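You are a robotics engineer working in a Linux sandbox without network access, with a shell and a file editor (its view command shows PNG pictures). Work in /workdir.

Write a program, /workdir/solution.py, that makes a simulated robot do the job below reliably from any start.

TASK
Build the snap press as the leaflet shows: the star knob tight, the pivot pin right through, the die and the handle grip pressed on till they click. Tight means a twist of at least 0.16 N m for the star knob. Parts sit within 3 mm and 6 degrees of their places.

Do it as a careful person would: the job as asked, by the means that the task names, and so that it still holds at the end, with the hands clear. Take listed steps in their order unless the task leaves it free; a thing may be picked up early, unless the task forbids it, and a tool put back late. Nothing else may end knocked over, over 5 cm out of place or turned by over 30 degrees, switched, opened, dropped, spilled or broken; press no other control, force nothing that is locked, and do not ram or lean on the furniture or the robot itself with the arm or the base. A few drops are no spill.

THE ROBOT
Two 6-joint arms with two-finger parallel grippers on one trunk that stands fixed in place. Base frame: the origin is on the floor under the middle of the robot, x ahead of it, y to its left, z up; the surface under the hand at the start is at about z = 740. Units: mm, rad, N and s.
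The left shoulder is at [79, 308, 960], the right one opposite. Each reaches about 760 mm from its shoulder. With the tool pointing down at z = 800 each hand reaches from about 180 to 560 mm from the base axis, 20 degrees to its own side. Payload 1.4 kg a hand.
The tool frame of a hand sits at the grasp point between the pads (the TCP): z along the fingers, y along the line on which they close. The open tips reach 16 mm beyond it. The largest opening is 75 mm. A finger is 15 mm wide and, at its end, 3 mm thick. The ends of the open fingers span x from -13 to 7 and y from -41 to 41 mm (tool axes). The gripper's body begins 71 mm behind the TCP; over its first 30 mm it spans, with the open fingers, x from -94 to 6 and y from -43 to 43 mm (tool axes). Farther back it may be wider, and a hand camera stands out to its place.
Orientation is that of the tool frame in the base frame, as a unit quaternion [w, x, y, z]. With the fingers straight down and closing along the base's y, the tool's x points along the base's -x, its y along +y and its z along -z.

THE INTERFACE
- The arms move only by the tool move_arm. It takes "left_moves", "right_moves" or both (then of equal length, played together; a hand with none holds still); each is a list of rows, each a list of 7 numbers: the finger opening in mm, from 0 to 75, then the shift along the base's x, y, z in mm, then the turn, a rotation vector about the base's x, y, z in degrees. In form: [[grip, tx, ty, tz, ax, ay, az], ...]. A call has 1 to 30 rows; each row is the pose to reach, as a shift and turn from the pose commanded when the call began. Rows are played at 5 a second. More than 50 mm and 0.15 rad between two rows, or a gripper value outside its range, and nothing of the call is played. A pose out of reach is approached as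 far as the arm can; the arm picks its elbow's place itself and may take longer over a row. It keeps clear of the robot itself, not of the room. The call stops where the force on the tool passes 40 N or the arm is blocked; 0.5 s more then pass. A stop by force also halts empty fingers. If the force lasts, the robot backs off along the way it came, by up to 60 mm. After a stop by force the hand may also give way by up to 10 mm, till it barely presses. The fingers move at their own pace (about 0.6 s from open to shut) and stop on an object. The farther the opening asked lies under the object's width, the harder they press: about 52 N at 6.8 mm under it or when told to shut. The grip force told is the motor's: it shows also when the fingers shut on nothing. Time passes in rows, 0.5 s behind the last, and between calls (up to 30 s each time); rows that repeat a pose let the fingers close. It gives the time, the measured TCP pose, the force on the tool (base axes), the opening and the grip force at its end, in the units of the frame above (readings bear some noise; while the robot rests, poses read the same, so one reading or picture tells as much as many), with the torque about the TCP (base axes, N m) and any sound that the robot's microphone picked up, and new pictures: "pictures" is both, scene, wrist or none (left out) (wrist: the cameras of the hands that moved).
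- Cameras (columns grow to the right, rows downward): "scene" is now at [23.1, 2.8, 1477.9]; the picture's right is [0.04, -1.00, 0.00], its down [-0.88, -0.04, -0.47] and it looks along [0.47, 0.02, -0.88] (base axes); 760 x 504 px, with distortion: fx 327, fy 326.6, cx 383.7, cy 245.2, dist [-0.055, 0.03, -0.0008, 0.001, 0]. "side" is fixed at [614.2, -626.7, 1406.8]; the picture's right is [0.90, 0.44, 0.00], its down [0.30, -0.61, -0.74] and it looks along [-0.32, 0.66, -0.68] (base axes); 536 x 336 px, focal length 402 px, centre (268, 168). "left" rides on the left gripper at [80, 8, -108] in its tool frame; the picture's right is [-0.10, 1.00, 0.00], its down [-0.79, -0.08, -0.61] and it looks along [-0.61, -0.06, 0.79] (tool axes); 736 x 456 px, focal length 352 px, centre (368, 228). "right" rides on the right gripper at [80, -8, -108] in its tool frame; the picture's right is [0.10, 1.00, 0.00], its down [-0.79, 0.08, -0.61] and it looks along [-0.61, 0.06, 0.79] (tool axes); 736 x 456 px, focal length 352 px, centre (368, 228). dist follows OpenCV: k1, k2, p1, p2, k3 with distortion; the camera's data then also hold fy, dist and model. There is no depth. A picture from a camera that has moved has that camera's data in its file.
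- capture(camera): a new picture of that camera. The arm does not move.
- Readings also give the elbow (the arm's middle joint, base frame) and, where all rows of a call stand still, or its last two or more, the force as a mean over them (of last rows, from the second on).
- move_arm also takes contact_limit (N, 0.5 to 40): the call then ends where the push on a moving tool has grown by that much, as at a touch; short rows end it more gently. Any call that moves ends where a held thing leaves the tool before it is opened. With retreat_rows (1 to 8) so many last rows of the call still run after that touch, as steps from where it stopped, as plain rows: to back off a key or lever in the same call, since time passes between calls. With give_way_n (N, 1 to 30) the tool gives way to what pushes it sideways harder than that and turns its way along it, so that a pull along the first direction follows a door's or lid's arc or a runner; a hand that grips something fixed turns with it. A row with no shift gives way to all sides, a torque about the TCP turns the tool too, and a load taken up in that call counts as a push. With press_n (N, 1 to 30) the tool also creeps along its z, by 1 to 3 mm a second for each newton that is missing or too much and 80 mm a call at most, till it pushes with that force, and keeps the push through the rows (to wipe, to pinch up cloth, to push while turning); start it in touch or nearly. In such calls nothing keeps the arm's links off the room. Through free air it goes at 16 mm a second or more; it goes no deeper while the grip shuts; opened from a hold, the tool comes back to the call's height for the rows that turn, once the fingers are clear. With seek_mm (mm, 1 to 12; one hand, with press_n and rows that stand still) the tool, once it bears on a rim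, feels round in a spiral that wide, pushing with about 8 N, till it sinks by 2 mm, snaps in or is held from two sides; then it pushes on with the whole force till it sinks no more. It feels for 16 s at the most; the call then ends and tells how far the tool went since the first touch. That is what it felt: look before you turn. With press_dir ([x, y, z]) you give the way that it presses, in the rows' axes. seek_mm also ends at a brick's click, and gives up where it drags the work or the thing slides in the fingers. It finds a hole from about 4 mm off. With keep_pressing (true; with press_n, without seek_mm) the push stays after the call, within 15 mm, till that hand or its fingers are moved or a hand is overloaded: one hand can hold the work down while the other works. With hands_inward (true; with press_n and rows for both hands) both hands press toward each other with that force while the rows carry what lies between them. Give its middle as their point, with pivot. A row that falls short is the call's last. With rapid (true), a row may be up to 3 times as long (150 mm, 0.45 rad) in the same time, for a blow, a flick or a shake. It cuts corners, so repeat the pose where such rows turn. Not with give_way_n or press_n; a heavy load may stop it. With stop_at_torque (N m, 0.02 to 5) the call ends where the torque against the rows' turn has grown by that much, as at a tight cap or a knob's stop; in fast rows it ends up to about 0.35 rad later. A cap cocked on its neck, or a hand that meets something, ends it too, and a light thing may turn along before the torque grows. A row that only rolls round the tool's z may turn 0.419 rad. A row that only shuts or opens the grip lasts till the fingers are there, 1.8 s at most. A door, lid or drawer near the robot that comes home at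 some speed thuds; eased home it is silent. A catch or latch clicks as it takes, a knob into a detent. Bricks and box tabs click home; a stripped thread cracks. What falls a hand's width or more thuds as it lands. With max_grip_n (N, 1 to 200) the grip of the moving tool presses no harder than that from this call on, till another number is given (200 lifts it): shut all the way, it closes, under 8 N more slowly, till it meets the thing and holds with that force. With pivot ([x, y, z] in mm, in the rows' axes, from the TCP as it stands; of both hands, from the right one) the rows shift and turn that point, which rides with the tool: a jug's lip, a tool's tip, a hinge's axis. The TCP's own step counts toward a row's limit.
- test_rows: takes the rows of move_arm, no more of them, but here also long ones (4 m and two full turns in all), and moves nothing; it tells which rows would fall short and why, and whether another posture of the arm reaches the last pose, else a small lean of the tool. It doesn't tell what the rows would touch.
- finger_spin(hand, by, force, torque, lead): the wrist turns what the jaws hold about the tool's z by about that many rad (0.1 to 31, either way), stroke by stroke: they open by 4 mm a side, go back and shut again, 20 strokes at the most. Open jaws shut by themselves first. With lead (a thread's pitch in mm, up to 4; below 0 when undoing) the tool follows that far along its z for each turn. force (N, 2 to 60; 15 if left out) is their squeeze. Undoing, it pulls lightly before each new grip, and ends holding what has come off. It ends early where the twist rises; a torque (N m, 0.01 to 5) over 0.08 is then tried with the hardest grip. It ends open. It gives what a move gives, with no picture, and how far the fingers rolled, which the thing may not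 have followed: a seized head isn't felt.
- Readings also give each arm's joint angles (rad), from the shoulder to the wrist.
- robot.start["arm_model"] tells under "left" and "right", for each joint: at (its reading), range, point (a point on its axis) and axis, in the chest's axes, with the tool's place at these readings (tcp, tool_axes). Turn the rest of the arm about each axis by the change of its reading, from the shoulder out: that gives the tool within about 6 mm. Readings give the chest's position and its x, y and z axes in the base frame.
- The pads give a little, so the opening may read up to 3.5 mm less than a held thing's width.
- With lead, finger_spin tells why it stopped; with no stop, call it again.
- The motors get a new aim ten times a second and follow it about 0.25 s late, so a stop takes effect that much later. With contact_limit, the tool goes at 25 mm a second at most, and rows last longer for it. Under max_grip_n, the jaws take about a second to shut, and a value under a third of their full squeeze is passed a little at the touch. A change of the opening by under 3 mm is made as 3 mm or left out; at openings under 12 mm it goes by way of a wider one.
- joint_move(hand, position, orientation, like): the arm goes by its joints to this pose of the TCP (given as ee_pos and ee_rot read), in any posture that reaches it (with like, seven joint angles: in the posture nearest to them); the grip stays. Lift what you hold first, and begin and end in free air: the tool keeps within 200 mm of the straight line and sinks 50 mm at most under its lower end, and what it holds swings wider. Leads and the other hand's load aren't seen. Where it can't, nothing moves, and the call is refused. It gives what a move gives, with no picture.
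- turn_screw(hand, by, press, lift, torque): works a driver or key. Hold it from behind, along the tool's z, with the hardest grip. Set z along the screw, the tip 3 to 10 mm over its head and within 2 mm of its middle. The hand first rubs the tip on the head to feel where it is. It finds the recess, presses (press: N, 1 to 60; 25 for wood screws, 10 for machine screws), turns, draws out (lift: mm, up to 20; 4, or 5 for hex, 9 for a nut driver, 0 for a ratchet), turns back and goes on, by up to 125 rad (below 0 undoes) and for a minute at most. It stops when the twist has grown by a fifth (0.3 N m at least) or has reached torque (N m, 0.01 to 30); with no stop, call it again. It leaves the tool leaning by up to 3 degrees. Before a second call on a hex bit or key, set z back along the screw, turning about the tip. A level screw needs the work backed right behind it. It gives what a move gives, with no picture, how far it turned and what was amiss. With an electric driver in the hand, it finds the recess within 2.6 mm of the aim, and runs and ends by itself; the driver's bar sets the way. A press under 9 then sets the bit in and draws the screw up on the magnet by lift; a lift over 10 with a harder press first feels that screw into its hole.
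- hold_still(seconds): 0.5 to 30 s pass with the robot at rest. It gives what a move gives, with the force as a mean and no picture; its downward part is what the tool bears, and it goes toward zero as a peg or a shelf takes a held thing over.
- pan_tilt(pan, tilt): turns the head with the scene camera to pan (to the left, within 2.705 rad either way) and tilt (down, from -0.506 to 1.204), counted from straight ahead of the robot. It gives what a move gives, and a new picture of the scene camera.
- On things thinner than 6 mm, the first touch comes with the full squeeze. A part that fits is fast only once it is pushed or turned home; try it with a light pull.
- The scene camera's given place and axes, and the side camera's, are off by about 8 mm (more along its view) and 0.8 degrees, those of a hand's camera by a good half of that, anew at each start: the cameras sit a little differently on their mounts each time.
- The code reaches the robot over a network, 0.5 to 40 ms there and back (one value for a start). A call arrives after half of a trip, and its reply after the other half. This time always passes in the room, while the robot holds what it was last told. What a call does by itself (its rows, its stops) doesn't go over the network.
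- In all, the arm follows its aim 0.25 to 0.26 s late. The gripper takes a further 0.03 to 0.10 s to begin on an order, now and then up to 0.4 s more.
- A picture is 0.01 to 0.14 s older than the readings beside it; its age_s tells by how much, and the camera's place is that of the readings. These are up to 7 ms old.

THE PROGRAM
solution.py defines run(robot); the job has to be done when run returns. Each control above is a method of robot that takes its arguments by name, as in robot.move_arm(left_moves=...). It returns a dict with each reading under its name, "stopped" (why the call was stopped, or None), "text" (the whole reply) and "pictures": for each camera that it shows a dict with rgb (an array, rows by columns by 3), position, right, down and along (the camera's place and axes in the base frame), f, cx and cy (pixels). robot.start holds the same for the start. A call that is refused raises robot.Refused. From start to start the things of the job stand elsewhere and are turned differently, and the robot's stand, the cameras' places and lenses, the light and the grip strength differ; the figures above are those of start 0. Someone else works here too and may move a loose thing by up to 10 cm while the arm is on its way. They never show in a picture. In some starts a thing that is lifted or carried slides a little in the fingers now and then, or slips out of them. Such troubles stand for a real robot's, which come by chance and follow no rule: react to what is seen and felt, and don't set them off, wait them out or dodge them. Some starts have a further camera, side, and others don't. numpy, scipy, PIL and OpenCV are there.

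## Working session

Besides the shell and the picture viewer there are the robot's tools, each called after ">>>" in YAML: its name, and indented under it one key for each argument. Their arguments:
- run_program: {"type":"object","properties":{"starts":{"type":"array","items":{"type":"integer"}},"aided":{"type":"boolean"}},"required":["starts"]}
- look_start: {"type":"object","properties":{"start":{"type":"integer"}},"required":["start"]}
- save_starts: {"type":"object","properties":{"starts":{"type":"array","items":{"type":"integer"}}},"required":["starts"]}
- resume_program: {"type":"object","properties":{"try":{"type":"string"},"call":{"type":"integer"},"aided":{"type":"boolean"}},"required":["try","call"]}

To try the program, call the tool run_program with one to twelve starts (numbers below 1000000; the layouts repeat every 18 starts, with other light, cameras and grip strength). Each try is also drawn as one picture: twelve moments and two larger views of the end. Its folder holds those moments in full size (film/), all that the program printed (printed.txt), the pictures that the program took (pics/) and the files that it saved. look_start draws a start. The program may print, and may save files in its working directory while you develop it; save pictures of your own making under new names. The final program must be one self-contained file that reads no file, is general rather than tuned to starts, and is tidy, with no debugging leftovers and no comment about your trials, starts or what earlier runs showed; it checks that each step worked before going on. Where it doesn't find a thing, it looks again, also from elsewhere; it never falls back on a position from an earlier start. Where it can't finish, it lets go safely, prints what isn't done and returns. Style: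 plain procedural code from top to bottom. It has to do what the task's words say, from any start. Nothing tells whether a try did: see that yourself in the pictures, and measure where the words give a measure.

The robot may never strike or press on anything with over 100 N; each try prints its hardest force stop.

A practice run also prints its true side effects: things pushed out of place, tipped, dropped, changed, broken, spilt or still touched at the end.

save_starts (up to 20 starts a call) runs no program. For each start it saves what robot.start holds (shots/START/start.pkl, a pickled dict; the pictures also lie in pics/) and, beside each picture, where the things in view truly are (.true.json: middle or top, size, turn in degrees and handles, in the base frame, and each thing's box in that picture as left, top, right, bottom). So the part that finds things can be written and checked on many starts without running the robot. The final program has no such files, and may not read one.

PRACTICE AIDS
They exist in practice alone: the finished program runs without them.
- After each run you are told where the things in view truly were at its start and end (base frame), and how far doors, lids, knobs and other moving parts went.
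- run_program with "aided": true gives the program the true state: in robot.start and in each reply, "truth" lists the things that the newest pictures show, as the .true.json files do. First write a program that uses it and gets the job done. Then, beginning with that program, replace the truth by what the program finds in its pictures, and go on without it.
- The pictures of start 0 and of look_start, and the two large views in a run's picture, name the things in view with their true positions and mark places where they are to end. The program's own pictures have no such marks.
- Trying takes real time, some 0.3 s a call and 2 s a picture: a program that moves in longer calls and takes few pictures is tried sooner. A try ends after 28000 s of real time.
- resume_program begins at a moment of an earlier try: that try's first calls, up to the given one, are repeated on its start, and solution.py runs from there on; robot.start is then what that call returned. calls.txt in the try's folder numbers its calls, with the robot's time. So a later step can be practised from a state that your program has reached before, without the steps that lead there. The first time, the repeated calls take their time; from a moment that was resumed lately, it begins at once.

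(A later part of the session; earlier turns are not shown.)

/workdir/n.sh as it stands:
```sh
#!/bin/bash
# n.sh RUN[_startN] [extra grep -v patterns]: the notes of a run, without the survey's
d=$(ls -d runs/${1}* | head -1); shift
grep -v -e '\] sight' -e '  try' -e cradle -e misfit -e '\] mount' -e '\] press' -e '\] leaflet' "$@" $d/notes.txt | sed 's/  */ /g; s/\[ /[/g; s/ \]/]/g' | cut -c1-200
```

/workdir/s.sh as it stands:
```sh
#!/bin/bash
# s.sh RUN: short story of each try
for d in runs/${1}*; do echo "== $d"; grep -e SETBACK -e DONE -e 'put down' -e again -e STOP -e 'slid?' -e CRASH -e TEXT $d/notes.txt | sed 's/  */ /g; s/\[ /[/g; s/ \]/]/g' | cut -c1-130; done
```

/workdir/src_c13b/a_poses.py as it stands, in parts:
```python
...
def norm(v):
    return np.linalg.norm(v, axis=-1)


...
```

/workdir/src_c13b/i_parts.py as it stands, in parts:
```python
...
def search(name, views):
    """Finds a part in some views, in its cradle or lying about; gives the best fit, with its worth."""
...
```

>>> run_program:
  starts: [154,127,129,130,131]

```text
start 154: the program ran to its end; ended at 1316 s after 955 calls; force stops 0; side effects: none; picture: runs/053_start154/film.png
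truly, at the start (base frame, mm): press head middle [554.0, -107.0, 792.0], turned -108.0 degrees; return spring middle [280.0, 238.0, 750.0], turned -90.0 degrees; press ram middle [332.0, 213.0, 794.0], turned 153.0 degrees; press lever middle [430.0, -87.0, 769.0], turned 74.0 degrees; pivot pin middle [350.0, -130.0, 767.0], turned -90.0 degrees; lower die middle [361.0, 457.0, 761.0], turned 100.0 degrees; star knob middle [324.0, -78.0, 760.0], turned -86.0 degrees; handle grip middle [435.0, 370.0, 766.0], turned 177.0 degrees; snap press work board middle [435.0, 150.0, 759.0], turned -90.0 degrees; snap press base middle [485.0, 153.0, 814.0], turned -90.0 degrees
truly, at the end (base frame, mm): press head middle [486.0, 139.0, 877.0], turned -91.0 degrees; return spring middle [488.0, 190.0, 874.0], turned -2.0 degrees; press ram middle [487.0, 190.0, 850.0], turned 156.0 degrees; press lever middle [486.0, 205.0, 906.0], turned 94.0 degrees; pivot pin middle [482.0, 153.0, 907.0], turned -89.0 degrees; lower die middle [486.0, 190.0, 779.0], turned 47.0 degrees; star knob middle [485.0, 90.0, 876.0], turned 11.0 degrees; handle grip middle [487.0, 277.0, 905.0], turned 179.0 degrees; coiled strap middle [360.0, 731.0, 749.0], turned 90.0 degrees; folded orange pouch middle [460.0, 715.0, 749.0], turned -96.0 degrees
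truly, parts that move: pink mailer right inner wall turns from 90 (shut) to 0 (open) degrees: 0 at the start, 0 to 0 on the way, 0 at the end; pink mailer right wall top turns from 90 (shut) to 0 (open) degrees: 0 at the start, 0 to 0 on the way, 0 at the end
Setback: the ram has slipped from the fingers
Setback: no free way for the right arm
The press is built.

start 127: the program ran to its end; ended at 1423 s after 1026 calls; force stops 0; side effects: none; picture: runs/053_start127/film.png
truly, at the start (base frame, mm): press head middle [505.0, -245.0, 792.0], turned 60.0 degrees; return spring middle [231.0, 110.0, 754.0], turned 146.0 degrees; press ram middle [219.0, 14.0, 785.0], turned -63.0 degrees; press lever middle [380.0, -237.0, 769.0], turned 72.0 degrees; pivot pin middle [300.0, -280.0, 767.0], turned -90.0 degrees; lower die middle [337.0, 272.0, 761.0], turned 30.0 degrees; star knob middle [226.0, -129.0, 751.0], turned 75.0 degrees; handle grip middle [385.0, 220.0, 766.0], turned 177.0 degrees; snap press work board middle [385.0, 0.0, 759.0], turned -90.0 degrees; snap press base middle [435.0, 3.0, 814.0], turned -90.0 degrees
truly, at the end (base frame, mm): press head middle [436.0, -10.0, 877.0], turned -90.0 degrees; return spring middle [436.0, 40.0, 873.0], turned -90.0 degrees; press ram middle [436.0, 41.0, 849.0], turned -29.0 degrees; press lever middle [436.0, 55.0, 906.0], turned 88.0 degrees; pivot pin middle [432.0, 2.0, 906.0], turned -90.0 degrees; lower die middle [435.0, 41.0, 779.0], turned 94.0 degrees; star knob middle [435.0, -59.0, 876.0], turned -78.0 degrees; handle grip middle [436.0, 127.0, 905.0], turned 179.0 degrees; coiled strap middle [310.0, 581.0, 749.0], turned 90.0 degrees; folded orange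 pouch middle [410.0, 565.0, 749.0], turned -96.0 degrees; pink mailer right inner wall middle [360.0, 707.0, 741.0], turned to 0.0 degrees (shut 90.0, open 0.0); folded green pouch middle [510.0, 600.0, 749.0], turned -86.0 degrees; pink mailer right wall top middle [360.0, 740.0, 741.0], turned to 0.0 degrees (shut 90.0, open 0.0); pink mailer right front ear middle [274.0, 783.0, 741.0], turned to -0.0 degrees (shut 90.0, open 0.0); pink mailer right outer wall middle [360.0, 774.0, 741.0], turned to -0.0 degrees (shut 90.0, open 0.0)
truly, parts that move: pink mailer right inner wall turns from 90 (shut) to 0 (open) degrees: 0 at the start, 0 to 0 on the way, 0 at the end; pink mailer right wall top turns from 90 (shut) to 0 (open) degrees: 0 at the start, 0 to 0 on the way, 0 at the end; pink mailer right front ear turns from 90 (shut) to 0 (open) degrees: -0 at the start, -0 to -0 on the way, -0 at the end; pink mailer right outer wall turns from 90 (shut) to 0 (open) degrees: -0 at the start, -0 to -0 on the way, -0 at the end; pink mailer right lid wing turns from 90 (shut) to 0 (open) degrees: 0 at the start, 0 to 0 on the way, 0 at the end
Setback: something is in the way of the left hand
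Setback: the knob has slipped from the fingers
The press is built.

start 129: the program ran to its end; ended at 1225 s after 886 calls; force stops 0; side effects: none; picture: runs/053_start129/film.png
truly, at the start (base frame, mm): press head middle [521.0, -291.0, 792.0], turned -90.0 degrees; return spring middle [305.0, 113.0, 759.0], turned -7.0 degrees; press ram middle [299.0, 50.0, 794.0], turned -144.0 degrees; press lever middle [430.0, -237.0, 769.0], turned 76.0 degrees; pivot pin middle [350.0, -280.0, 767.0], turned -90.0 degrees; lower die middle [366.0, 316.0, 761.0], turned -179.0 degrees; star knob middle [264.0, -138.0, 756.0], turned -76.0 degrees; handle grip middle [435.0, 220.0, 766.0], turned 177.0 degrees; snap press work board middle [435.0, 0.0, 759.0], turned -90.0 degrees; snap press base middle [485.0, 2.0, 814.0], turned -90.0 degrees
truly, at the end (base frame, mm): press head middle [486.0, -12.0, 877.0], turned -91.0 degrees; return spring middle [487.0, 40.0, 873.0], turned 15.0 degrees; press ram middle [486.0, 39.0, 849.0], turned -126.0 degrees; press lever middle [486.0, 54.0, 906.0], turned 90.0 degrees; pivot pin middle [482.0, 1.0, 906.0], turned -87.0 degrees; lower die middle [486.0, 39.0, 779.0], turned -63.0 degrees; star knob middle [486.0, -61.0, 876.0], turned 102.0 degrees; handle grip middle [485.0, 125.0, 904.0], turned 179.0 degrees; coiled strap middle [361.0, 581.0, 749.0], turned 90.0 degrees; folded orange pouch middle [460.0, 565.0, 749.0], turned -96.0 degrees; pink mailer right inner wall middle [410.0, 706.0, 741.0], turned to 0.0 degrees (shut 90.0, open 0.0)
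truly, parts that move: pink mailer right inner wall turns from 90 (shut) to 0 (open) degrees: 0 at the start, 0 to 0 on the way, 0 at the end; pink mailer right wall top turns from 90 (shut) to 0 (open) degrees: 0 at the start, 0 to 0 on the way, 0 at the end; pink mailer right front ear turns from 90 (shut) to 0 (open) degrees: -0 at the start, -0 to -0 on the way, -0 at the end; pink mailer right outer wall turns from 90 (shut) to 0 (open) degrees: -0 at the start, -0 to -0 on the way, -0 at the end
The press is built.

start 130: the program ran to its end; ended at 1224 s after 854 calls; force stops 0; side effects: none; picture: runs/053_start130/film.png
truly, at the start (base frame, mm): press head middle [572.0, -143.0, 792.0], turned -99.0 degrees; return spring middle [303.0, 2.0, 759.0], turned -112.0 degrees; press ram middle [519.0, 298.0, 794.0], turned -19.0 degrees; press lever middle [430.0, -237.0, 769.0], turned 71.0 degrees; pivot pin middle [350.0, -280.0, 767.0], turned -90.0 degrees; lower die middle [362.0, 314.0, 761.0], turned -107.0 degrees; star knob middle [381.0, -223.0, 760.0], turned -46.0 degrees; handle grip middle [435.0, 220.0, 766.0], turned 177.0 degrees; snap press work board middle [435.0, 0.0, 759.0], turned -90.0 degrees; snap press base middle [485.0, 2.0, 814.0], turned -90.0 degrees
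truly, at the end (base frame, mm): press head middle [486.0, -11.0, 877.0], turned -91.0 degrees; return spring middle [487.0, 40.0, 873.0], turned -81.0 degrees; press ram middle [487.0, 39.0, 849.0], turned -38.0 degrees; press lever middle [486.0, 54.0, 906.0], turned 92.0 degrees; pivot pin middle [482.0, 1.0, 906.0], turned -89.0 degrees; lower die middle [486.0, 40.0, 779.0], turned 58.0 degrees; star knob middle [485.0, -60.0, 876.0], turned 11.0 degrees; handle grip middle [486.0, 126.0, 904.0], turned 179.0 degrees; coiled strap middle [361.0, 581.0, 749.0], turned 90.0 degrees; folded orange pouch middle [460.0, 565.0, 749.0], turned -96.0 degrees; pink mailer right inner wall middle [410.0, 706.0, 741.0], turned to 0.0 degrees (shut 90.0, open 0.0); pink mailer right wall top middle [410.0, 740.0, 741.0], turned to 0.0 degrees (shut 90.0, open 0.0); pink mailer right front ear middle [324.0, 783.0, 741.0], turned to -0.0 degrees (shut 90.0, open 0.0)
truly, parts that move: pink mailer right front ear turns from 90 (shut) to 0 (open) degrees: -0 at the start, -0 to -0 on the way, -0 at the end; pink mailer right inner wall turns from 90 (shut) to 0 (open) degrees: 0 at the start, 0 to 0 on the way, 0 at the end; pink mailer right wall top turns from 90 (shut) to 0 (open) degrees: 0 at the start, 0 to 0 on the way, 0 at the end; pink mailer right outer wall turns from 90 (shut) to 0 (open) degrees: -0 at the start, -0 to -0 on the way, -0 at the end; pink mailer right back ear turns from 90 (shut) to 0 (open) degrees: 0 at the start, 0 to 0 on the way, 0 at the end
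Setback: no free way for the left arm
The press is built.

start 131: the program ran to its end; ended at 1229 s after 834 calls; force stops 0; side effects: none; picture: runs/053_start131/film.png
truly, at the start (base frame, mm): press head middle [346.0, 83.0, 792.0], turned -108.0 degrees; return spring middle [555.0, 380.0, 759.0], turned 64.0 degrees; press ram middle [611.0, 138.0, 794.0], turned 148.0 degrees; press lever middle [480.0, -137.0, 769.0], turned 81.0 degrees; pivot pin middle [400.0, -180.0, 767.0], turned -90.0 degrees; lower die middle [416.0, 412.0, 761.0], turned -5.0 degrees; star knob middle [363.0, -97.0, 760.0], turned 48.0 degrees; handle grip middle [485.0, 320.0, 766.0], turned 177.0 degrees; coiled strap middle [411.0, 681.0, 749.0], turned 90.0 degrees; folded orange pouch middle [510.0, 665.0, 749.0], turned -96.0 degrees; snap press base middle [535.0, 102.0, 814.0], turned -90.0 degrees; snap press work board middle [485.0, 100.0, 759.0], turned -90.0 degrees
truly, at the end (base frame, mm): press head middle [535.0, 89.0, 877.0], turned -91.0 degrees; return spring middle [536.0, 139.0, 873.0], turned 52.0 degrees; press ram middle [535.0, 139.0, 849.0], turned 136.0 degrees; press lever middle [535.0, 154.0, 906.0], turned 93.0 degrees; pivot pin middle [531.0, 102.0, 906.0], turned -17.0 degrees; lower die middle [535.0, 139.0, 779.0], turned 161.0 degrees; star knob middle [534.0, 39.0, 876.0], turned 99.0 degrees; handle grip middle [535.0, 226.0, 904.0], turned 179.0 degrees; coiled strap middle [411.0, 681.0, 749.0], turned 90.0 degrees; folded orange pouch middle [510.0, 665.0, 749.0], turned -96.0 degrees
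truly, parts that move: pink mailer right inner wall turns from 90 (shut) to 0 (open) degrees: 0 at the start, 0 to 0 on the way, 0 at the end; pink mailer right wall top turns from 90 (shut) to 0 (open) degrees: 0 at the start, 0 to 0 on the way, 0 at the end
Setback: no free way for the right arm
The press is built.
```

```bash
cd /workdir && ./s.sh 053; grep -e restate -e centre runs/053*/notes.txt | cut -c6-
```

```text
== runs/053_start127
[90 56] TEXT ['heard: snap'] {}
[97 58] DONE die k017@147 [0.1 0.1 -0.4 -0. -0.4 0.] True
[113 63] put down head [6.92 -165.19 0.] 1.0 0
[191 68] DONE head k035@263 [-0.4 -0.6 0.3 -1.3 0.1 -0.2] False
[206 72] slid? 0.39 0.4 [0.4 0. -0.6 0.4 1. -0.5]
[207 72] slid? 0.36 0.45 [-1.8 -0.3 3.5 0.2 0.1 -0.4]
[211 74] slid? 0.28 0.43 [-21.1 0.6 -5. -0.1 14.2 0.1]
[221 77] slid? 0.3 0.42 [-21. 0.5 -7.5 -0.3 22.3 0.4]
[225 79] slid? 0.25 0.43 [-21.6 0.2 -6.7 0.2 13.3 -0.1]
[229 80] SETBACK something is in the way of the left hand k047@313
[232 81] put down knob [29.89 258.5 21.87] 0.46 5
[233 81] TEXT ['heard: thud', 'stopped in row 7 (left hand): the held thing left the tool; the commanded pose is now the measured 
[233 81] STOP left stopped in row 7 (left hand): the held thing left the tool; the commanded pose is now the measured one [] [1. 2
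[233 81] SETBACK the knob has slipped from the fingers k049@318
[241 84] again knob k051@332 0.37 [-227.27 360.02 6.79]
[250 88] again knob k052@348 0.6 [-229.03 356.24 7.41]
[497 98] DONE knob k066@616 [-0.1 -0.4 0.6 -0.7 0.9 0.] False
[553 111] DONE spring k087@698 [-0.5 0.8 -2.9 0.5 -0.6 0.] False
[603 117] DONE ram k102@766 [0.1 -0. 0.1 -0. 0.1 0.] False
[639 122] DONE lever k115@818 [0.6 0.2 -0.6 -1.1 -0.4 0.1] False
[703 134] DONE pin k131@905 [0.4 -0.1 0.7 0. 0.6 -0.] False
[765 142] TEXT ['heard: snap'] {}
[785 145] DONE grip k152@1013 [0.4 -1.8 -2.7 1.3 0.8 0.] True
== runs/053_start129
[103 54] TEXT ['heard: snap'] {}
[110 55] DONE die k021@164 [0. -0.5 0.2 -2.6 -0.4 0.] True
[154 63] slid? 0.31 0.31 [-2. 0.3 1.1 -0.2 -0.4 -0.]
[157 65] DONE head k038@231 [0. -1.9 0.8 -0.9 -0.1 0.3] False
[171 72] put down knob [12.82 -219.09 16.87] 0.99 0
[368 83] DONE knob k057@469 [-0.2 -0.3 1. -0.3 0.4 -0.] False
[423 90] DONE spring k072@542 [0.2 0.5 -2.2 -0.4 -2.2 0.] False
[482 96] DONE ram k091@623 [-0. -0. 0.1 0.3 0.1 -0.] False
[521 102] DONE lever k104@678 [0.9 -0.5 -0.2 -0.6 -1.1 -0.6] False
[584 110] DONE pin k118@762 [-0.1 0.3 0.9 -0.4 -0.1 0.] False
[645 118] TEXT ['heard: snap'] {}
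[668 122] DONE grip k141@874 [0.8 -2.2 -0.3 1.5 0.3 0.] True
== runs/053_start130
[86 55] TEXT ['heard: snap'] {}
[93 56] DONE die k015@141 [-0.2 0.6 0.2 2.3 0.8 -0.] True
[107 59] slid? 0.41 0.4 [-1.6 0. -1.5 -0.1 -0.3 -0.2]
[143 62] DONE head k032@211 [0.3 0.4 0.8 -1.7 0.2 0.] False
[187 72] SETBACK no free way for the left arm k047@273
[315 75] DONE knob k049@406 [-0. -0.2 0.4 -0.3 0.2 -0.] False
[371 83] DONE spring k066@482 [-1. -1.1 -0.5 -0.6 1.2 0.] False
[421 90] DONE ram k081@550 [0. -0.2 0.4 -0.2 0.1 -0.] False
[433 92] slid? 0.32 0.66 [1.3 -0.2 1.3 -1. 0.6 0.4]
[473 98] slid? 0.35 0.37 [3. -0. -1.9 -0.2 1.9 -0.3]
[481 100] DONE lever k099@634 [-0.5 -0.2 -0.5 -0.1 0.4 1.] False
[552 109] DONE pin k115@728 [-0.1 -0.1 0.6 -0.2 -0.4 0.] False
[623 117] TEXT ['heard: snap'] {}
[642 119] DONE grip k134@842 [-1.1 1.8 -1.9 -1.1 -0.2 -0.] True
== runs/053_start131
[83 49] TEXT ['heard: snap'] {}
[90 50] DONE die k015@138 [0.2 -0.4 0.1 -1.9 -0.5 0.] True
[138 56] DONE head k030@204 [0.1 0.2 -0.6 -0.7 0. -0.1] False
[151 59] slid? 0.43 0.44 [-0.4 0. -2.3 -0.2 2.3 -0.2]
[334 67] DONE knob k046@423 [-0.1 -0.4 0.4 -0.2 0.2 -0.] False
[390 72] DONE spring k061@497 [-0.8 -0.5 -3. 0.1 -0.1 -0.] False
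[433 77] DONE ram k076@558 [0.2 0.2 0.2 0.4 -0.7 -0.] False
[485 84] DONE lever k095@634 [-1.6 0.4 -0.2 -0.8 -1.3 0.1] False
[546 92] DONE pin k111@718 [0. -0.1 0.6 0.3 -0.3 -0.] False
[546 97] SETBACK no free way for the right arm k112@718
[607 100] TEXT ['heard: snap'] {}
[626 103] DONE grip k131@822 [-1.8 2.5 -1.8 -1.5 -0.6 -0.] True
== runs/053_start154
[84 49] TEXT ['heard: snap'] {}
[91 50] DONE die k015@139 [-0.5 0.3 0.1 1.7 2.5 0.] True
[145 55] DONE head k034@215 [0.4 -1.3 1.4 -1.6 -0.1 0.1] False
[324 67] DONE knob k054@423 [0.2 0.5 0.5 0.3 0.1 -0.] False
[334 72] put down ram [30. 200. 0.] 1.0 0
[446 81] DONE spring k086@583 [0.4 -0. -2.6 -0.1 -0.2 -0.] False
[462 82] TEXT ['stopped in row 6 (left hand): the held thing left the tool; the commanded pose is now the measured one'] {}
[462 82] STOP left stopped in row 6 (left hand): the held thing left the tool; the commanded pose is now the measured one [] [0.6 
[462 82] SETBACK the ram has slipped from the fingers k088@600
[470 83] again ram k090@614 1.02 [29. 199.21 44.87]
[531 88] DONE ram k109@697 [0.1 -0. 0.2 0.1 0. -0.] False
[568 93] DONE lever k122@750 [-1. 0.8 0.3 -0.7 0.6 -0.1] False
[632 103] DONE pin k136@835 [-0.4 -0.1 0.7 0.2 -0.3 -0.] False
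[632 108] SETBACK no free way for the right arm k137@835
[695 111] TEXT ['heard: snap'] {}
[713 114] DONE grip k158@942 [2.8 -2. -0.1 1. 0.8 -0.] True
053_start127/notes.txt:[772 144] centre 3.13 -1.22
053_start127/notes.txt:[777 144] centre -6.42 -0.7
053_start127/notes.txt:[782 144] centre 0.59 -0.61
053_start127/notes.txt:[787 145] restate right 15.6
053_start129/notes.txt:[651 119] centre 3.6 -0.93
053_start129/notes.txt:[656 120] centre -6.38 0.73
053_start129/notes.txt:[661 120] centre 1.66 -0.44
053_start129/notes.txt:[665 121] centre -0.31 -0.4
053_start130/notes.txt:[629 118] centre 1.62 -0.83
053_start130/notes.txt:[634 118] centre -5.63 -0.63
053_start130/notes.txt:[639 118] centre 0.19 -0.64
053_start131/notes.txt:[613 102] centre 1.86 -1.04
053_start131/notes.txt:[618 102] centre -5.24 -1.04
053_start131/notes.txt:[623 103] centre -0.11 -1.04
053_start154/notes.txt:[700 113] centre -1.91 -1.41
053_start154/notes.txt:[705 113] centre -5.78 -1.31
053_start154/notes.txt:[710 114] centre 0.3 -1.25
```

```bash
cd /workdir && ./n.sh 053_start127 -e anchor -e receiver | sed -n '/DONE head/,/again knob/p' | cut -c1-210; python3 vk.py 053_start127 36,37,38,39,40,41,42,43,44,45,46 knob
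```

```text
[191 68] DONE head k035@263 [-0.4 -0.6 0.3 -1.3 0.1 -0.2] False
[191 71] plan knob left direct score 0.86 start 0.87 goal 1.0 sure 0.99 w 31.0 lean 39.74 best [1. 1.] [1. 1.]
[195 71] last look knob k036@268 0.48 89 [-0.45 -0.12 0.05]
[205 71] at grasp [-0.7 0.8 -0. -0.1 -0.1 0.1] [1.6 0.5 2.] 32.9
[206 72] slid? 0.39 0.4 [0.4 0. -0.6 0.4 1. -0.5]
[206 72] hold knob k037@280 w 32.9 score 0.39 87 [0.4 -0.1 -0.8 0.3 0.7 -0.3] F [1.7 -4.5 -1.5]
[207 72] slid? 0.36 0.45 [-1.8 -0.3 3.5 0.2 0.1 -0.4]
[207 72] hold knob k038@282 w 32.9 score 0.36 92 [0.5 0. -1.3 -0.1 1.3 -0.2] F [-1.5 1.1 0.]
[209 73] watch [-144.42 28.15 19.03] own [44.97 134.42 52.59] 899
[211 74] slid? 0.28 0.43 [-21.1 0.6 -5. -0.1 14.2 0.1]
[211 74] hold knob k039@288 w 32.9 score 0.43 75 [0. -0. 0. -0. -0. 0.] F [-1.8 0.8 -0.2]
[211 75] slid2? 0.31 0.11 0.41 0.42 [9.7 0.3 -13.3 0.2 -1.2 -0.2]
[211 75] measure knob k040@289 0.41 [74, 15] [0.42 0.47] by [16.4 0. 0.2 0.2 1.2 -0.] seat [2.5 8. 57.6 13. -3.1 -0.] sd [0.68 0.56 0.47]
[217 75] hold knob k041@296 w 32.9 score 0.23 52 [-0.1 -0.3 0.4 -0.6 -1.2 0.3] F [0. -0.1 1.1]
[217 76] slid2? 0.29 0.25 0.42 0.3 [7.8 -0.5 19.7 -0.6 -12.1 0.3]
[217 76] measure knob k042@297 0.42 [64, 73] [0.3 0.55] by [-10.2 -0.5 -19.5 -0.9 11.7 0.4] seat [-1.3 -10.6 18.4 -12. 1.9 0.] sd [0.33 0.33 0.24]
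[221 77] slid? 0.3 0.42 [-21. 0.5 -7.5 -0.3 22.3 0.4]
[221 77] hold knob k043@302 w 32.9 score 0.42 75 [0. -0. -0. 0. -0. 0.] F [-0.9 0.4 -1.9]
[221 78] slid2? 0.32 0.16 0.38 0.29 [16.8 -0.4 17. -0.1 -22.5 -0.2]
[221 78] measure knob k044@303 0.38 [68, 87] [0.29 0.46] by [-6.4 0.7 -21.2 -0.2 22.5 0.6] seat [-1.6 -2. 35. -0.4 -0.2 -0.] sd [0.38 0.49 0.34]
[225 79] slid? 0.25 0.43 [-21.6 0.2 -6.7 0.2 13.3 -0.1]
[225 79] hold knob k045@308 w 32.9 score 0.43 72 [0. -0. -0. 0. -0. 0.] F [-1.3 0.6 -0.3]
[225 80] slid2? 0.31 0.09 0.41 0.42 [8.6 0.3 -11.9 0. -1.4 0.1]
[225 80] measure knob k046@309 0.41 [74, 14] [0.42 0.44] by [14.7 -0.1 0.3 -0.1 1.4 -0.1] seat [1.8 6.3 60.2 12. -2.4 -0.] sd [0.67 0.55 0.46]
[227 80] bears left [-5.1 1. -9.8 -0.4 -0.6 -0.7] [0.1 4.4 9.1]
[229 80] SETBACK something is in the way of the left hand k047@313
[232 80] base k048@317 1.68 0.48 0.5 [1.4 0.3 -0. 0. -0. 0.2]
[232 81] put down knob [29.89 258.5 21.87] 0.46 5
[233 81] TEXT ['heard: thud', 'stopped in row 7 (left hand): the held thing left the tool; the commanded pose is now the measured one'] {}
[233 81] STOP left stopped in row 7 (left hand): the held thing left the tool; the commanded pose is now the measured one [] [1. 2.2 0.6] [0.57 0.13 0.27 -0.58 -0.3 0.63]
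[233 81] SETBACK the knob has slipped from the fingers k049@318
[234 81] base k050@320 1.66 0.49 0.5 [1.3 0.3 -0. 0. -0. 0.2]
[241 84] again knob k051@332 0.37 [-227.27 360.02 6.79]
```

View /workdir/v/a.png

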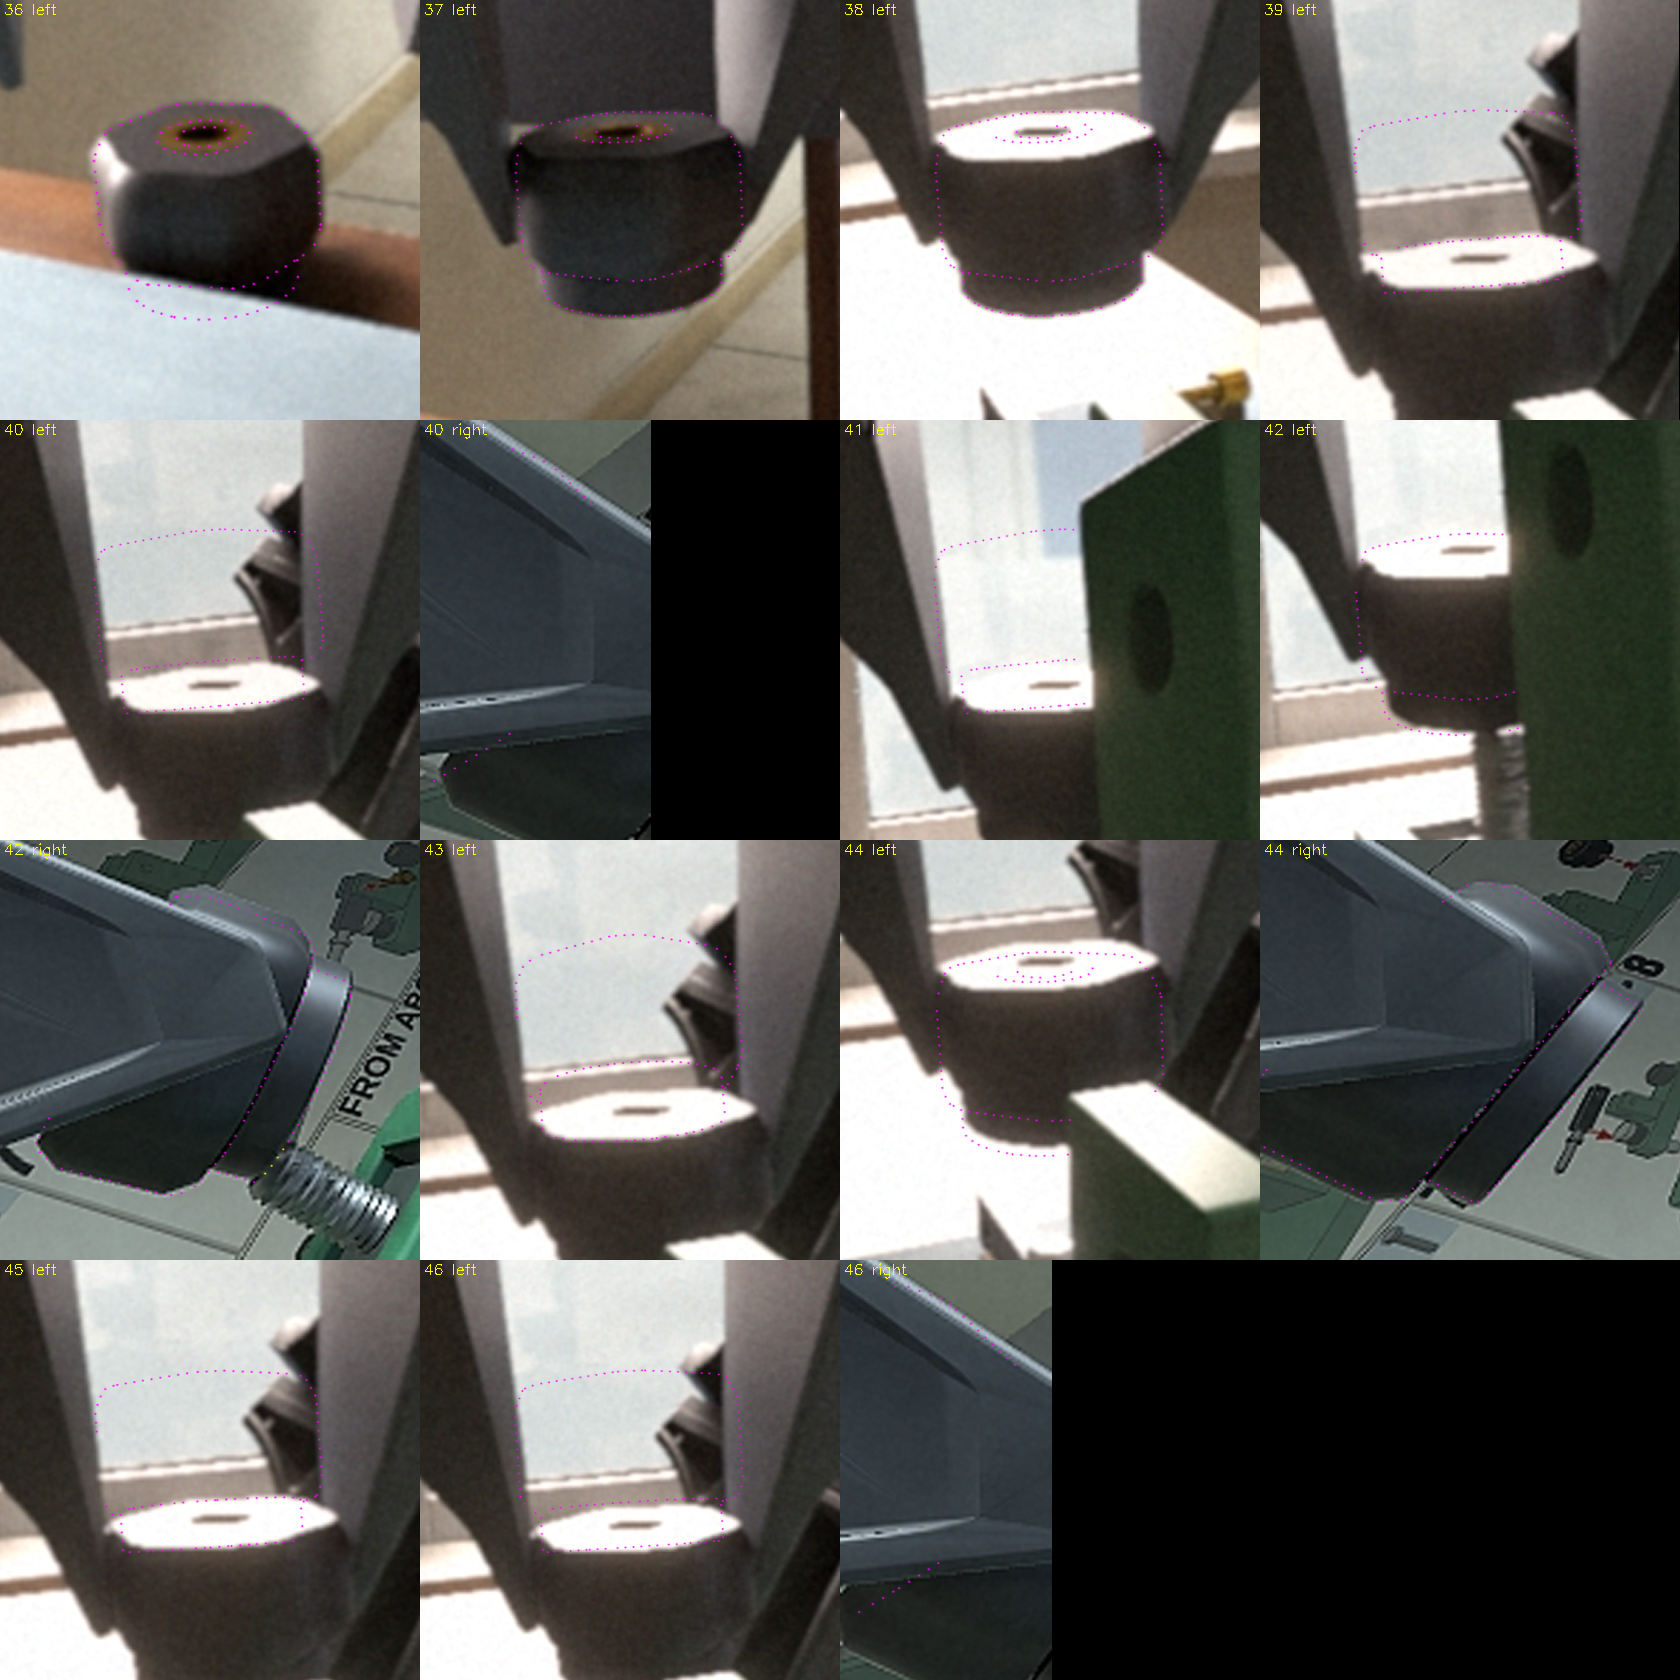

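```bash
cd /workdir && cat > t73.py <<'E'
import glob,re,numpy as np
for d in sorted(glob.glob('runs/0[345]*')):
    try: N=open(d+'/notes.txt').read().split('\n')
    except Exception: continue
    for i,l in enumerate(N):
        m=re.search(r'slid(2?)\? (.*) \[(.*)\]',l)
        if m:
            v=np.array(m[3].split(),float); s=np.array(m[2].split(),float)
            ratio=s[len(s)//2]/max(s[0],.01)
            if (np.linalg.norm(v[:3])>6 or abs(v[4])>6) and ratio>1.1:
                n=N[i+1].split()
                print(d[5:],'slid'+m[1],n[3],n[4],s,v[[0,2,4]])
E
python3 t73.py
```

```text
032_start41 slid die k013@114 [0.5 0.6] [-3.6  0.7 11.7]
032_start41 slid knob k037@237 [0.1 0.4] [  9.5   6.6 -10.1]
036_start80 slid spring k077@769 [0.58 0.67] [-3.2  5.5  0.5]
036_start80 slid spring k099@855 [0.57 0.69] [-3.2  5.6  0.3]
036_start80 slid pin k134@1004 [0.46 0.76] [-4.1  5.6 16.3]
039_start90 slid head k032@244 [0.39 0.47] [-9.  11.  -4.9]
039_start90 slid2 spring k074@799 [0.43 0.28 0.59 0.61] [-12.    1.5  -2.7]
039_start90 slid2 spring k078@809 [0.31 0.21 0.55 0.45] [13.8 -2.9  2. ]
039_start91 slid knob k038@280 [0.32 0.43] [-5.5  7.7  3.2]
039_start91 slid knob k039@286 [0.33 0.41] [-4.9  6.4  2. ]
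039_start91 slid2 knob k048@320 [0.46 0.28 0.52 0.58] [-6.6  8.   3. ]
039_start92 slid knob k038@237 [0.23 0.4 ] [-7.6  8.4  3.9]
039_start92 slid2 knob k041@246 [0.23 0.16 0.42 0.36] [ 4.2 -5.5 -4.2]
039_start93 slid lever k089@733 [0.26 0.35] [-2.  14.6  1. ]
039_start93 slid lever k090@735 [0.14 0.38] [-3.5 -7.4 -5.4]
039_start93 slid2 lever k098@761 [0.35 0.22 0.66 0.55] [ 5.5 -5.4  1.6]
042_start102 slid head k043@291 [0.25 0.41] [-4.7 -4.2 -5.2]
042_start102 slid head k047@309 [0.22 0.3 ] [-12.5  -0.1  -8.3]
042_start102 slid2 head k048@310 [0.16 0.06 0.4  0.13] [12.9 -1.2  8.1]
042_start102 slid head k058@327 [0.24 0.29] [-11.1   1.6  -6. ]
042_start102 slid head k060@332 [0.23 0.28] [-11.2   1.7  -6. ]
042_start102 slid head k062@334 [0.23 0.33] [-6.5 -3.2 -7.2]
042_start102 slid2 head k063@339 [0.2  0.07 0.51 0.22] [6.8 0.9 6.7]
045_start103 slid head k041@289 [0.39 0.53] [-6.2  7.2 -2.6]
045_start103 slid2 head k042@290 [0.31 0.02 0.45 0.41] [ 5.9 -7.5  5.5]
045_start103 slid head k047@301 [0.39 0.52] [-6.1  7.4 -2.1]
045_start103 slid2 head k048@306 [0.3  0.03 0.49 0.4 ] [ 6.  -7.6  5.2]
045_start103 slid head k049@335 [0.39 0.49] [-6.8  7.2 -5.1]
045_start103 slid grip k189@1157 [0.19 0.62] [-0.5 -4.  19.8]
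045_start106 slid ram k075@726 [0.38 0.43] [-11.4  15.6 -14.3]
045_start118 slid2 die k010@98 [0.38 0.27 0.43 0.28] [-2.4 -0.4 12. ]
045_start118 slid2 die k020@149 [0.29 0.16 0.32 0.12] [-1.3  0.4  7.6]
045_start118 slid2 die k026@193 [0.31 0.17 0.38 0.27] [-0.2  0.3 -7.3]
045_start118 slid2 die k047@330 [0.21 0.14 0.26 0.24] [  6.3  -4.2 -29.2]
045_start118 slid2 die k049@336 [0.2  0.08 0.25 0.14] [-2.9  5.8 15.9]
045_start118 slid2 die k051@341 [0.24 0.14 0.28 0.26] [  4.9  -5.1 -14.8]
045_start118 slid2 die k053@346 [0.15 0.02 0.23 0.14] [-1.7  6.2  8.3]
045_start118 slid die k059@412 [0.25 0.38] [-7.   9.   2.7]
045_start118 slid2 die k062@421 [0.19 0.   0.28 0.2 ] [ 13.1  -6.1 -21.3]
045_start118 slid2 die k064@426 [0.25 0.12 0.32 0.13] [  1.    2.  -17.5]
046_start114 slid grip k114@743 [0.01 0.86] [ 6.7 38.  -7.4]
047_start109 slid lever k096@642 [0.22 0.38] [-13.    7.7 -29.5]
047_start109 slid2 pin k161@963 [0.33 0.28 0.37 0.29] [-0.6 -0.5 10.1]
047_start113 slid2 die k012@110 [0.46 0.13 0.68 0.76] [-2.6  1.8 11.7]
047_start113 slid2 die k014@117 [0.41 0.31 0.52 0.39] [  2.7  -0.9 -12.1]
047_start113 slid head k026@192 [0.2  0.46] [ 5.6  2.6 -2.8]
049_start116 slid2 knob k043@296 [0.25 0.23 0.41 0.34] [-3.5 -5.2  2.9]
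049_start116 slid knob k044@300 [0.21 0.4 ] [-17.7  -2.5   5.5]
049_start116 slid2 knob k045@301 [0.26 0.14 0.38 0.13] [17.1  8.  -8.8]
049_start116 slid knob k048@307 [0.2 0.6] [6.8 3.7 1.2]
049_start116 slid2 knob k056@400 [0.32 0.23 0.39 0.22] [-6.4 -3.3  5. ]
049_start116 slid2 knob k060@408 [0.31 0.25 0.43 0.3 ] [-6.7 -3.6  2.5]
049_start116 slid knob k061@414 [0.14 0.62] [ 4.1  6.9 -2.5]
049_start116 slid2 knob k062@415 [0.23 0.13 0.43 0.15] [-6.7 -9.3  3.1]
049_start116 slid knob k063@419 [0.03 0.55] [ 5.2 11.1 -4.5]
049_start116 slid2 knob k064@420 [0.21 0.13 0.46 0.22] [-2.7 -7.3  3.8]
049_start116 slid knob k065@426 [0.15 0.52] [ 1.4  8.5 -0.5]
049_start116 slid2 knob k066@427 [0.18 0.11 0.49 0.25] [-0.4 -8.9  0.7]
049_start116 slid knob k067@428 [0.18 0.55] [-0.6 10.4  0.2]
049_start116 slid2 knob k068@434 [0.14 0.09 0.38 0.26] [ 3.5 -6.9 -3.6]
049_start121 slid head k031@238 [0.34 0.57] [-6.3  7.3 -4.9]
049_start121 slid2 head k033@249 [0.34 0.08 0.45 0.37] [ 5.2 -7.3  5.6]
049_start121 slid head k034@253 [0.36 0.56] [-6.   7.  -5.5]
049_start121 slid2 head k035@254 [0.33 0.05 0.47 0.36] [ 5.3 -7.1  5.6]
049_start121 slid head k036@258 [0.36 0.56] [-6.   6.7 -5.5]
049_start121 slid2 head k037@259 [0.32 0.03 0.47 0.36] [ 5.5 -7.8  5.6]
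049_start121 slid head k038@262 [0.35 0.55] [-6.2  7.1 -5.6]
049_start121 slid2 head k039@263 [0.31 0.05 0.46 0.37] [ 5.4 -8.2  5.7]
049_start121 slid head k040@264 [0.35 0.55] [-6.2  7.5 -5.8]
049_start121 slid2 head k041@269 [0.29 0.07 0.52 0.36] [ 5.5 -8.4  5.6]
049_start121 slid head k042@291 [0.38 0.55] [-6.3  7.8 -5.6]
049_start121 slid2 head k043@292 [0.45 0.25 0.5  0.43] [ 5.6 -7.5  5.5]
049_start122 slid2 die k006@79 [0.37 0.1  0.53 0.55] [ 10.4  -3.  -32.8]
049_start122 slid2 die k022@162 [0.45 0.09 0.62 0.53] [-6.4  7.5 32.4]
050_start126 slid head k044@278 [0.35 0.54] [-0.9  8.  -4. ]
050_start126 slid2 head k045@283 [0.34 0.17 0.51 0.39] [-1.7 -6.1  5.1]
050_start126 slid head k046@302 [0.35 0.45] [ 3.   2.5 -6.9]
050_start126 slid knob k101@559 [0.43 0.48] [-0.3 -6.4 -0.1]
053_start127 slid knob k039@288 [0.28 0.43] [-21.1  -5.   14.2]
053_start127 slid2 knob k040@289 [0.31 0.11 0.41 0.42] [  9.7 -13.3  -1.2]
053_start127 slid2 knob k042@297 [0.29 0.25 0.42 0.3 ] [  7.8  19.7 -12.1]
053_start127 slid knob k043@302 [0.3  0.42] [-21.   -7.5  22.3]
053_start127 slid2 knob k044@303 [0.32 0.16 0.38 0.29] [ 16.8  17.  -22.5]
053_start127 slid knob k045@308 [0.25 0.43] [-21.6  -6.7  13.3]
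053_start127 slid2 knob k046@309 [0.31 0.09 0.41 0.42] [  8.6 -11.9  -1.4]
```

```bash
cd /workdir && cat t64.py t65.py; ls runs | wc -l; du -sh runs; df -h . | tail -1
```

```text
from dev import *
import dev,io,contextlib,sys,re
np.set_printoptions(precision=1,suppress=True,linewidth=200)
half=int(sys.argv[1])
for d in sorted(glob.glob('runs/04[5-9]*'))[half::2]:
    for l in open(d+'/notes.txt').read().split('\n'):
        m=re.search(r'measure (\w+) k(\d+)@\d+ ([\d.]+)',l)
        if not m: continue
        name=m.group(1); views,T0,T1=load_k(d[5:],m.group(2))
        arm=next((a for a in state['arms'].values() if a['held']),None)
        state['things'][name]=T0; dev.keep=lambda *a:''
        try:
            with contextlib.redirect_stdout(io.StringIO()): f=measure(name,views,arm)
        except Setback as e: print(d[5:],name,m.group(2),'SETBACK',e); continue
        dv=norm(middle_of(name,f['T'])-middle_of(name,T1))
        print(d[5:],name,m.group(2),'%.1f'%dv,'old',m.group(3),'new %.2f'%f['score'],'weak %.2f'%weakest(f),six(gap(seat_for(name,T1),T1)),six(gap(seat_for(name,f['T']),f['T'])),flush=True)
from dev import *
import dev,sys
np.set_printoptions(precision=1,suppress=True,linewidth=200)
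ims=[]
for a in sys.argv[1:]:
    run,k,name=a.split(':')
    views,T0,T1=load_k(run,k); arm=next((a for a in state['arms'].values() if a['held']),None)
    state['things'][name]=T0; dev.keep=lambda *a:''
    print(a); f=measure(name,views,arm)
    row=[]
    for e in f['each']:
        look=e['T']@inv(f['T']); v=e['shot']['view']
        row.append(draw(v,[(MODELS[name],e['T'])]+[(MODELS[n],look@state['things'][n]) for n in ('base','head') if n!=name],k=1))
    row+=[row[0]*0]*(3-len(row)); ims.append(np.hstack(row))
cv2.imwrite('v/a.png',cv2.resize(np.vstack(ims),None,fx=.85,fy=.85,interpolation=cv2.INTER_AREA))
109
14G	runs
/dev/vda        252G   15G   67G  19% /
```

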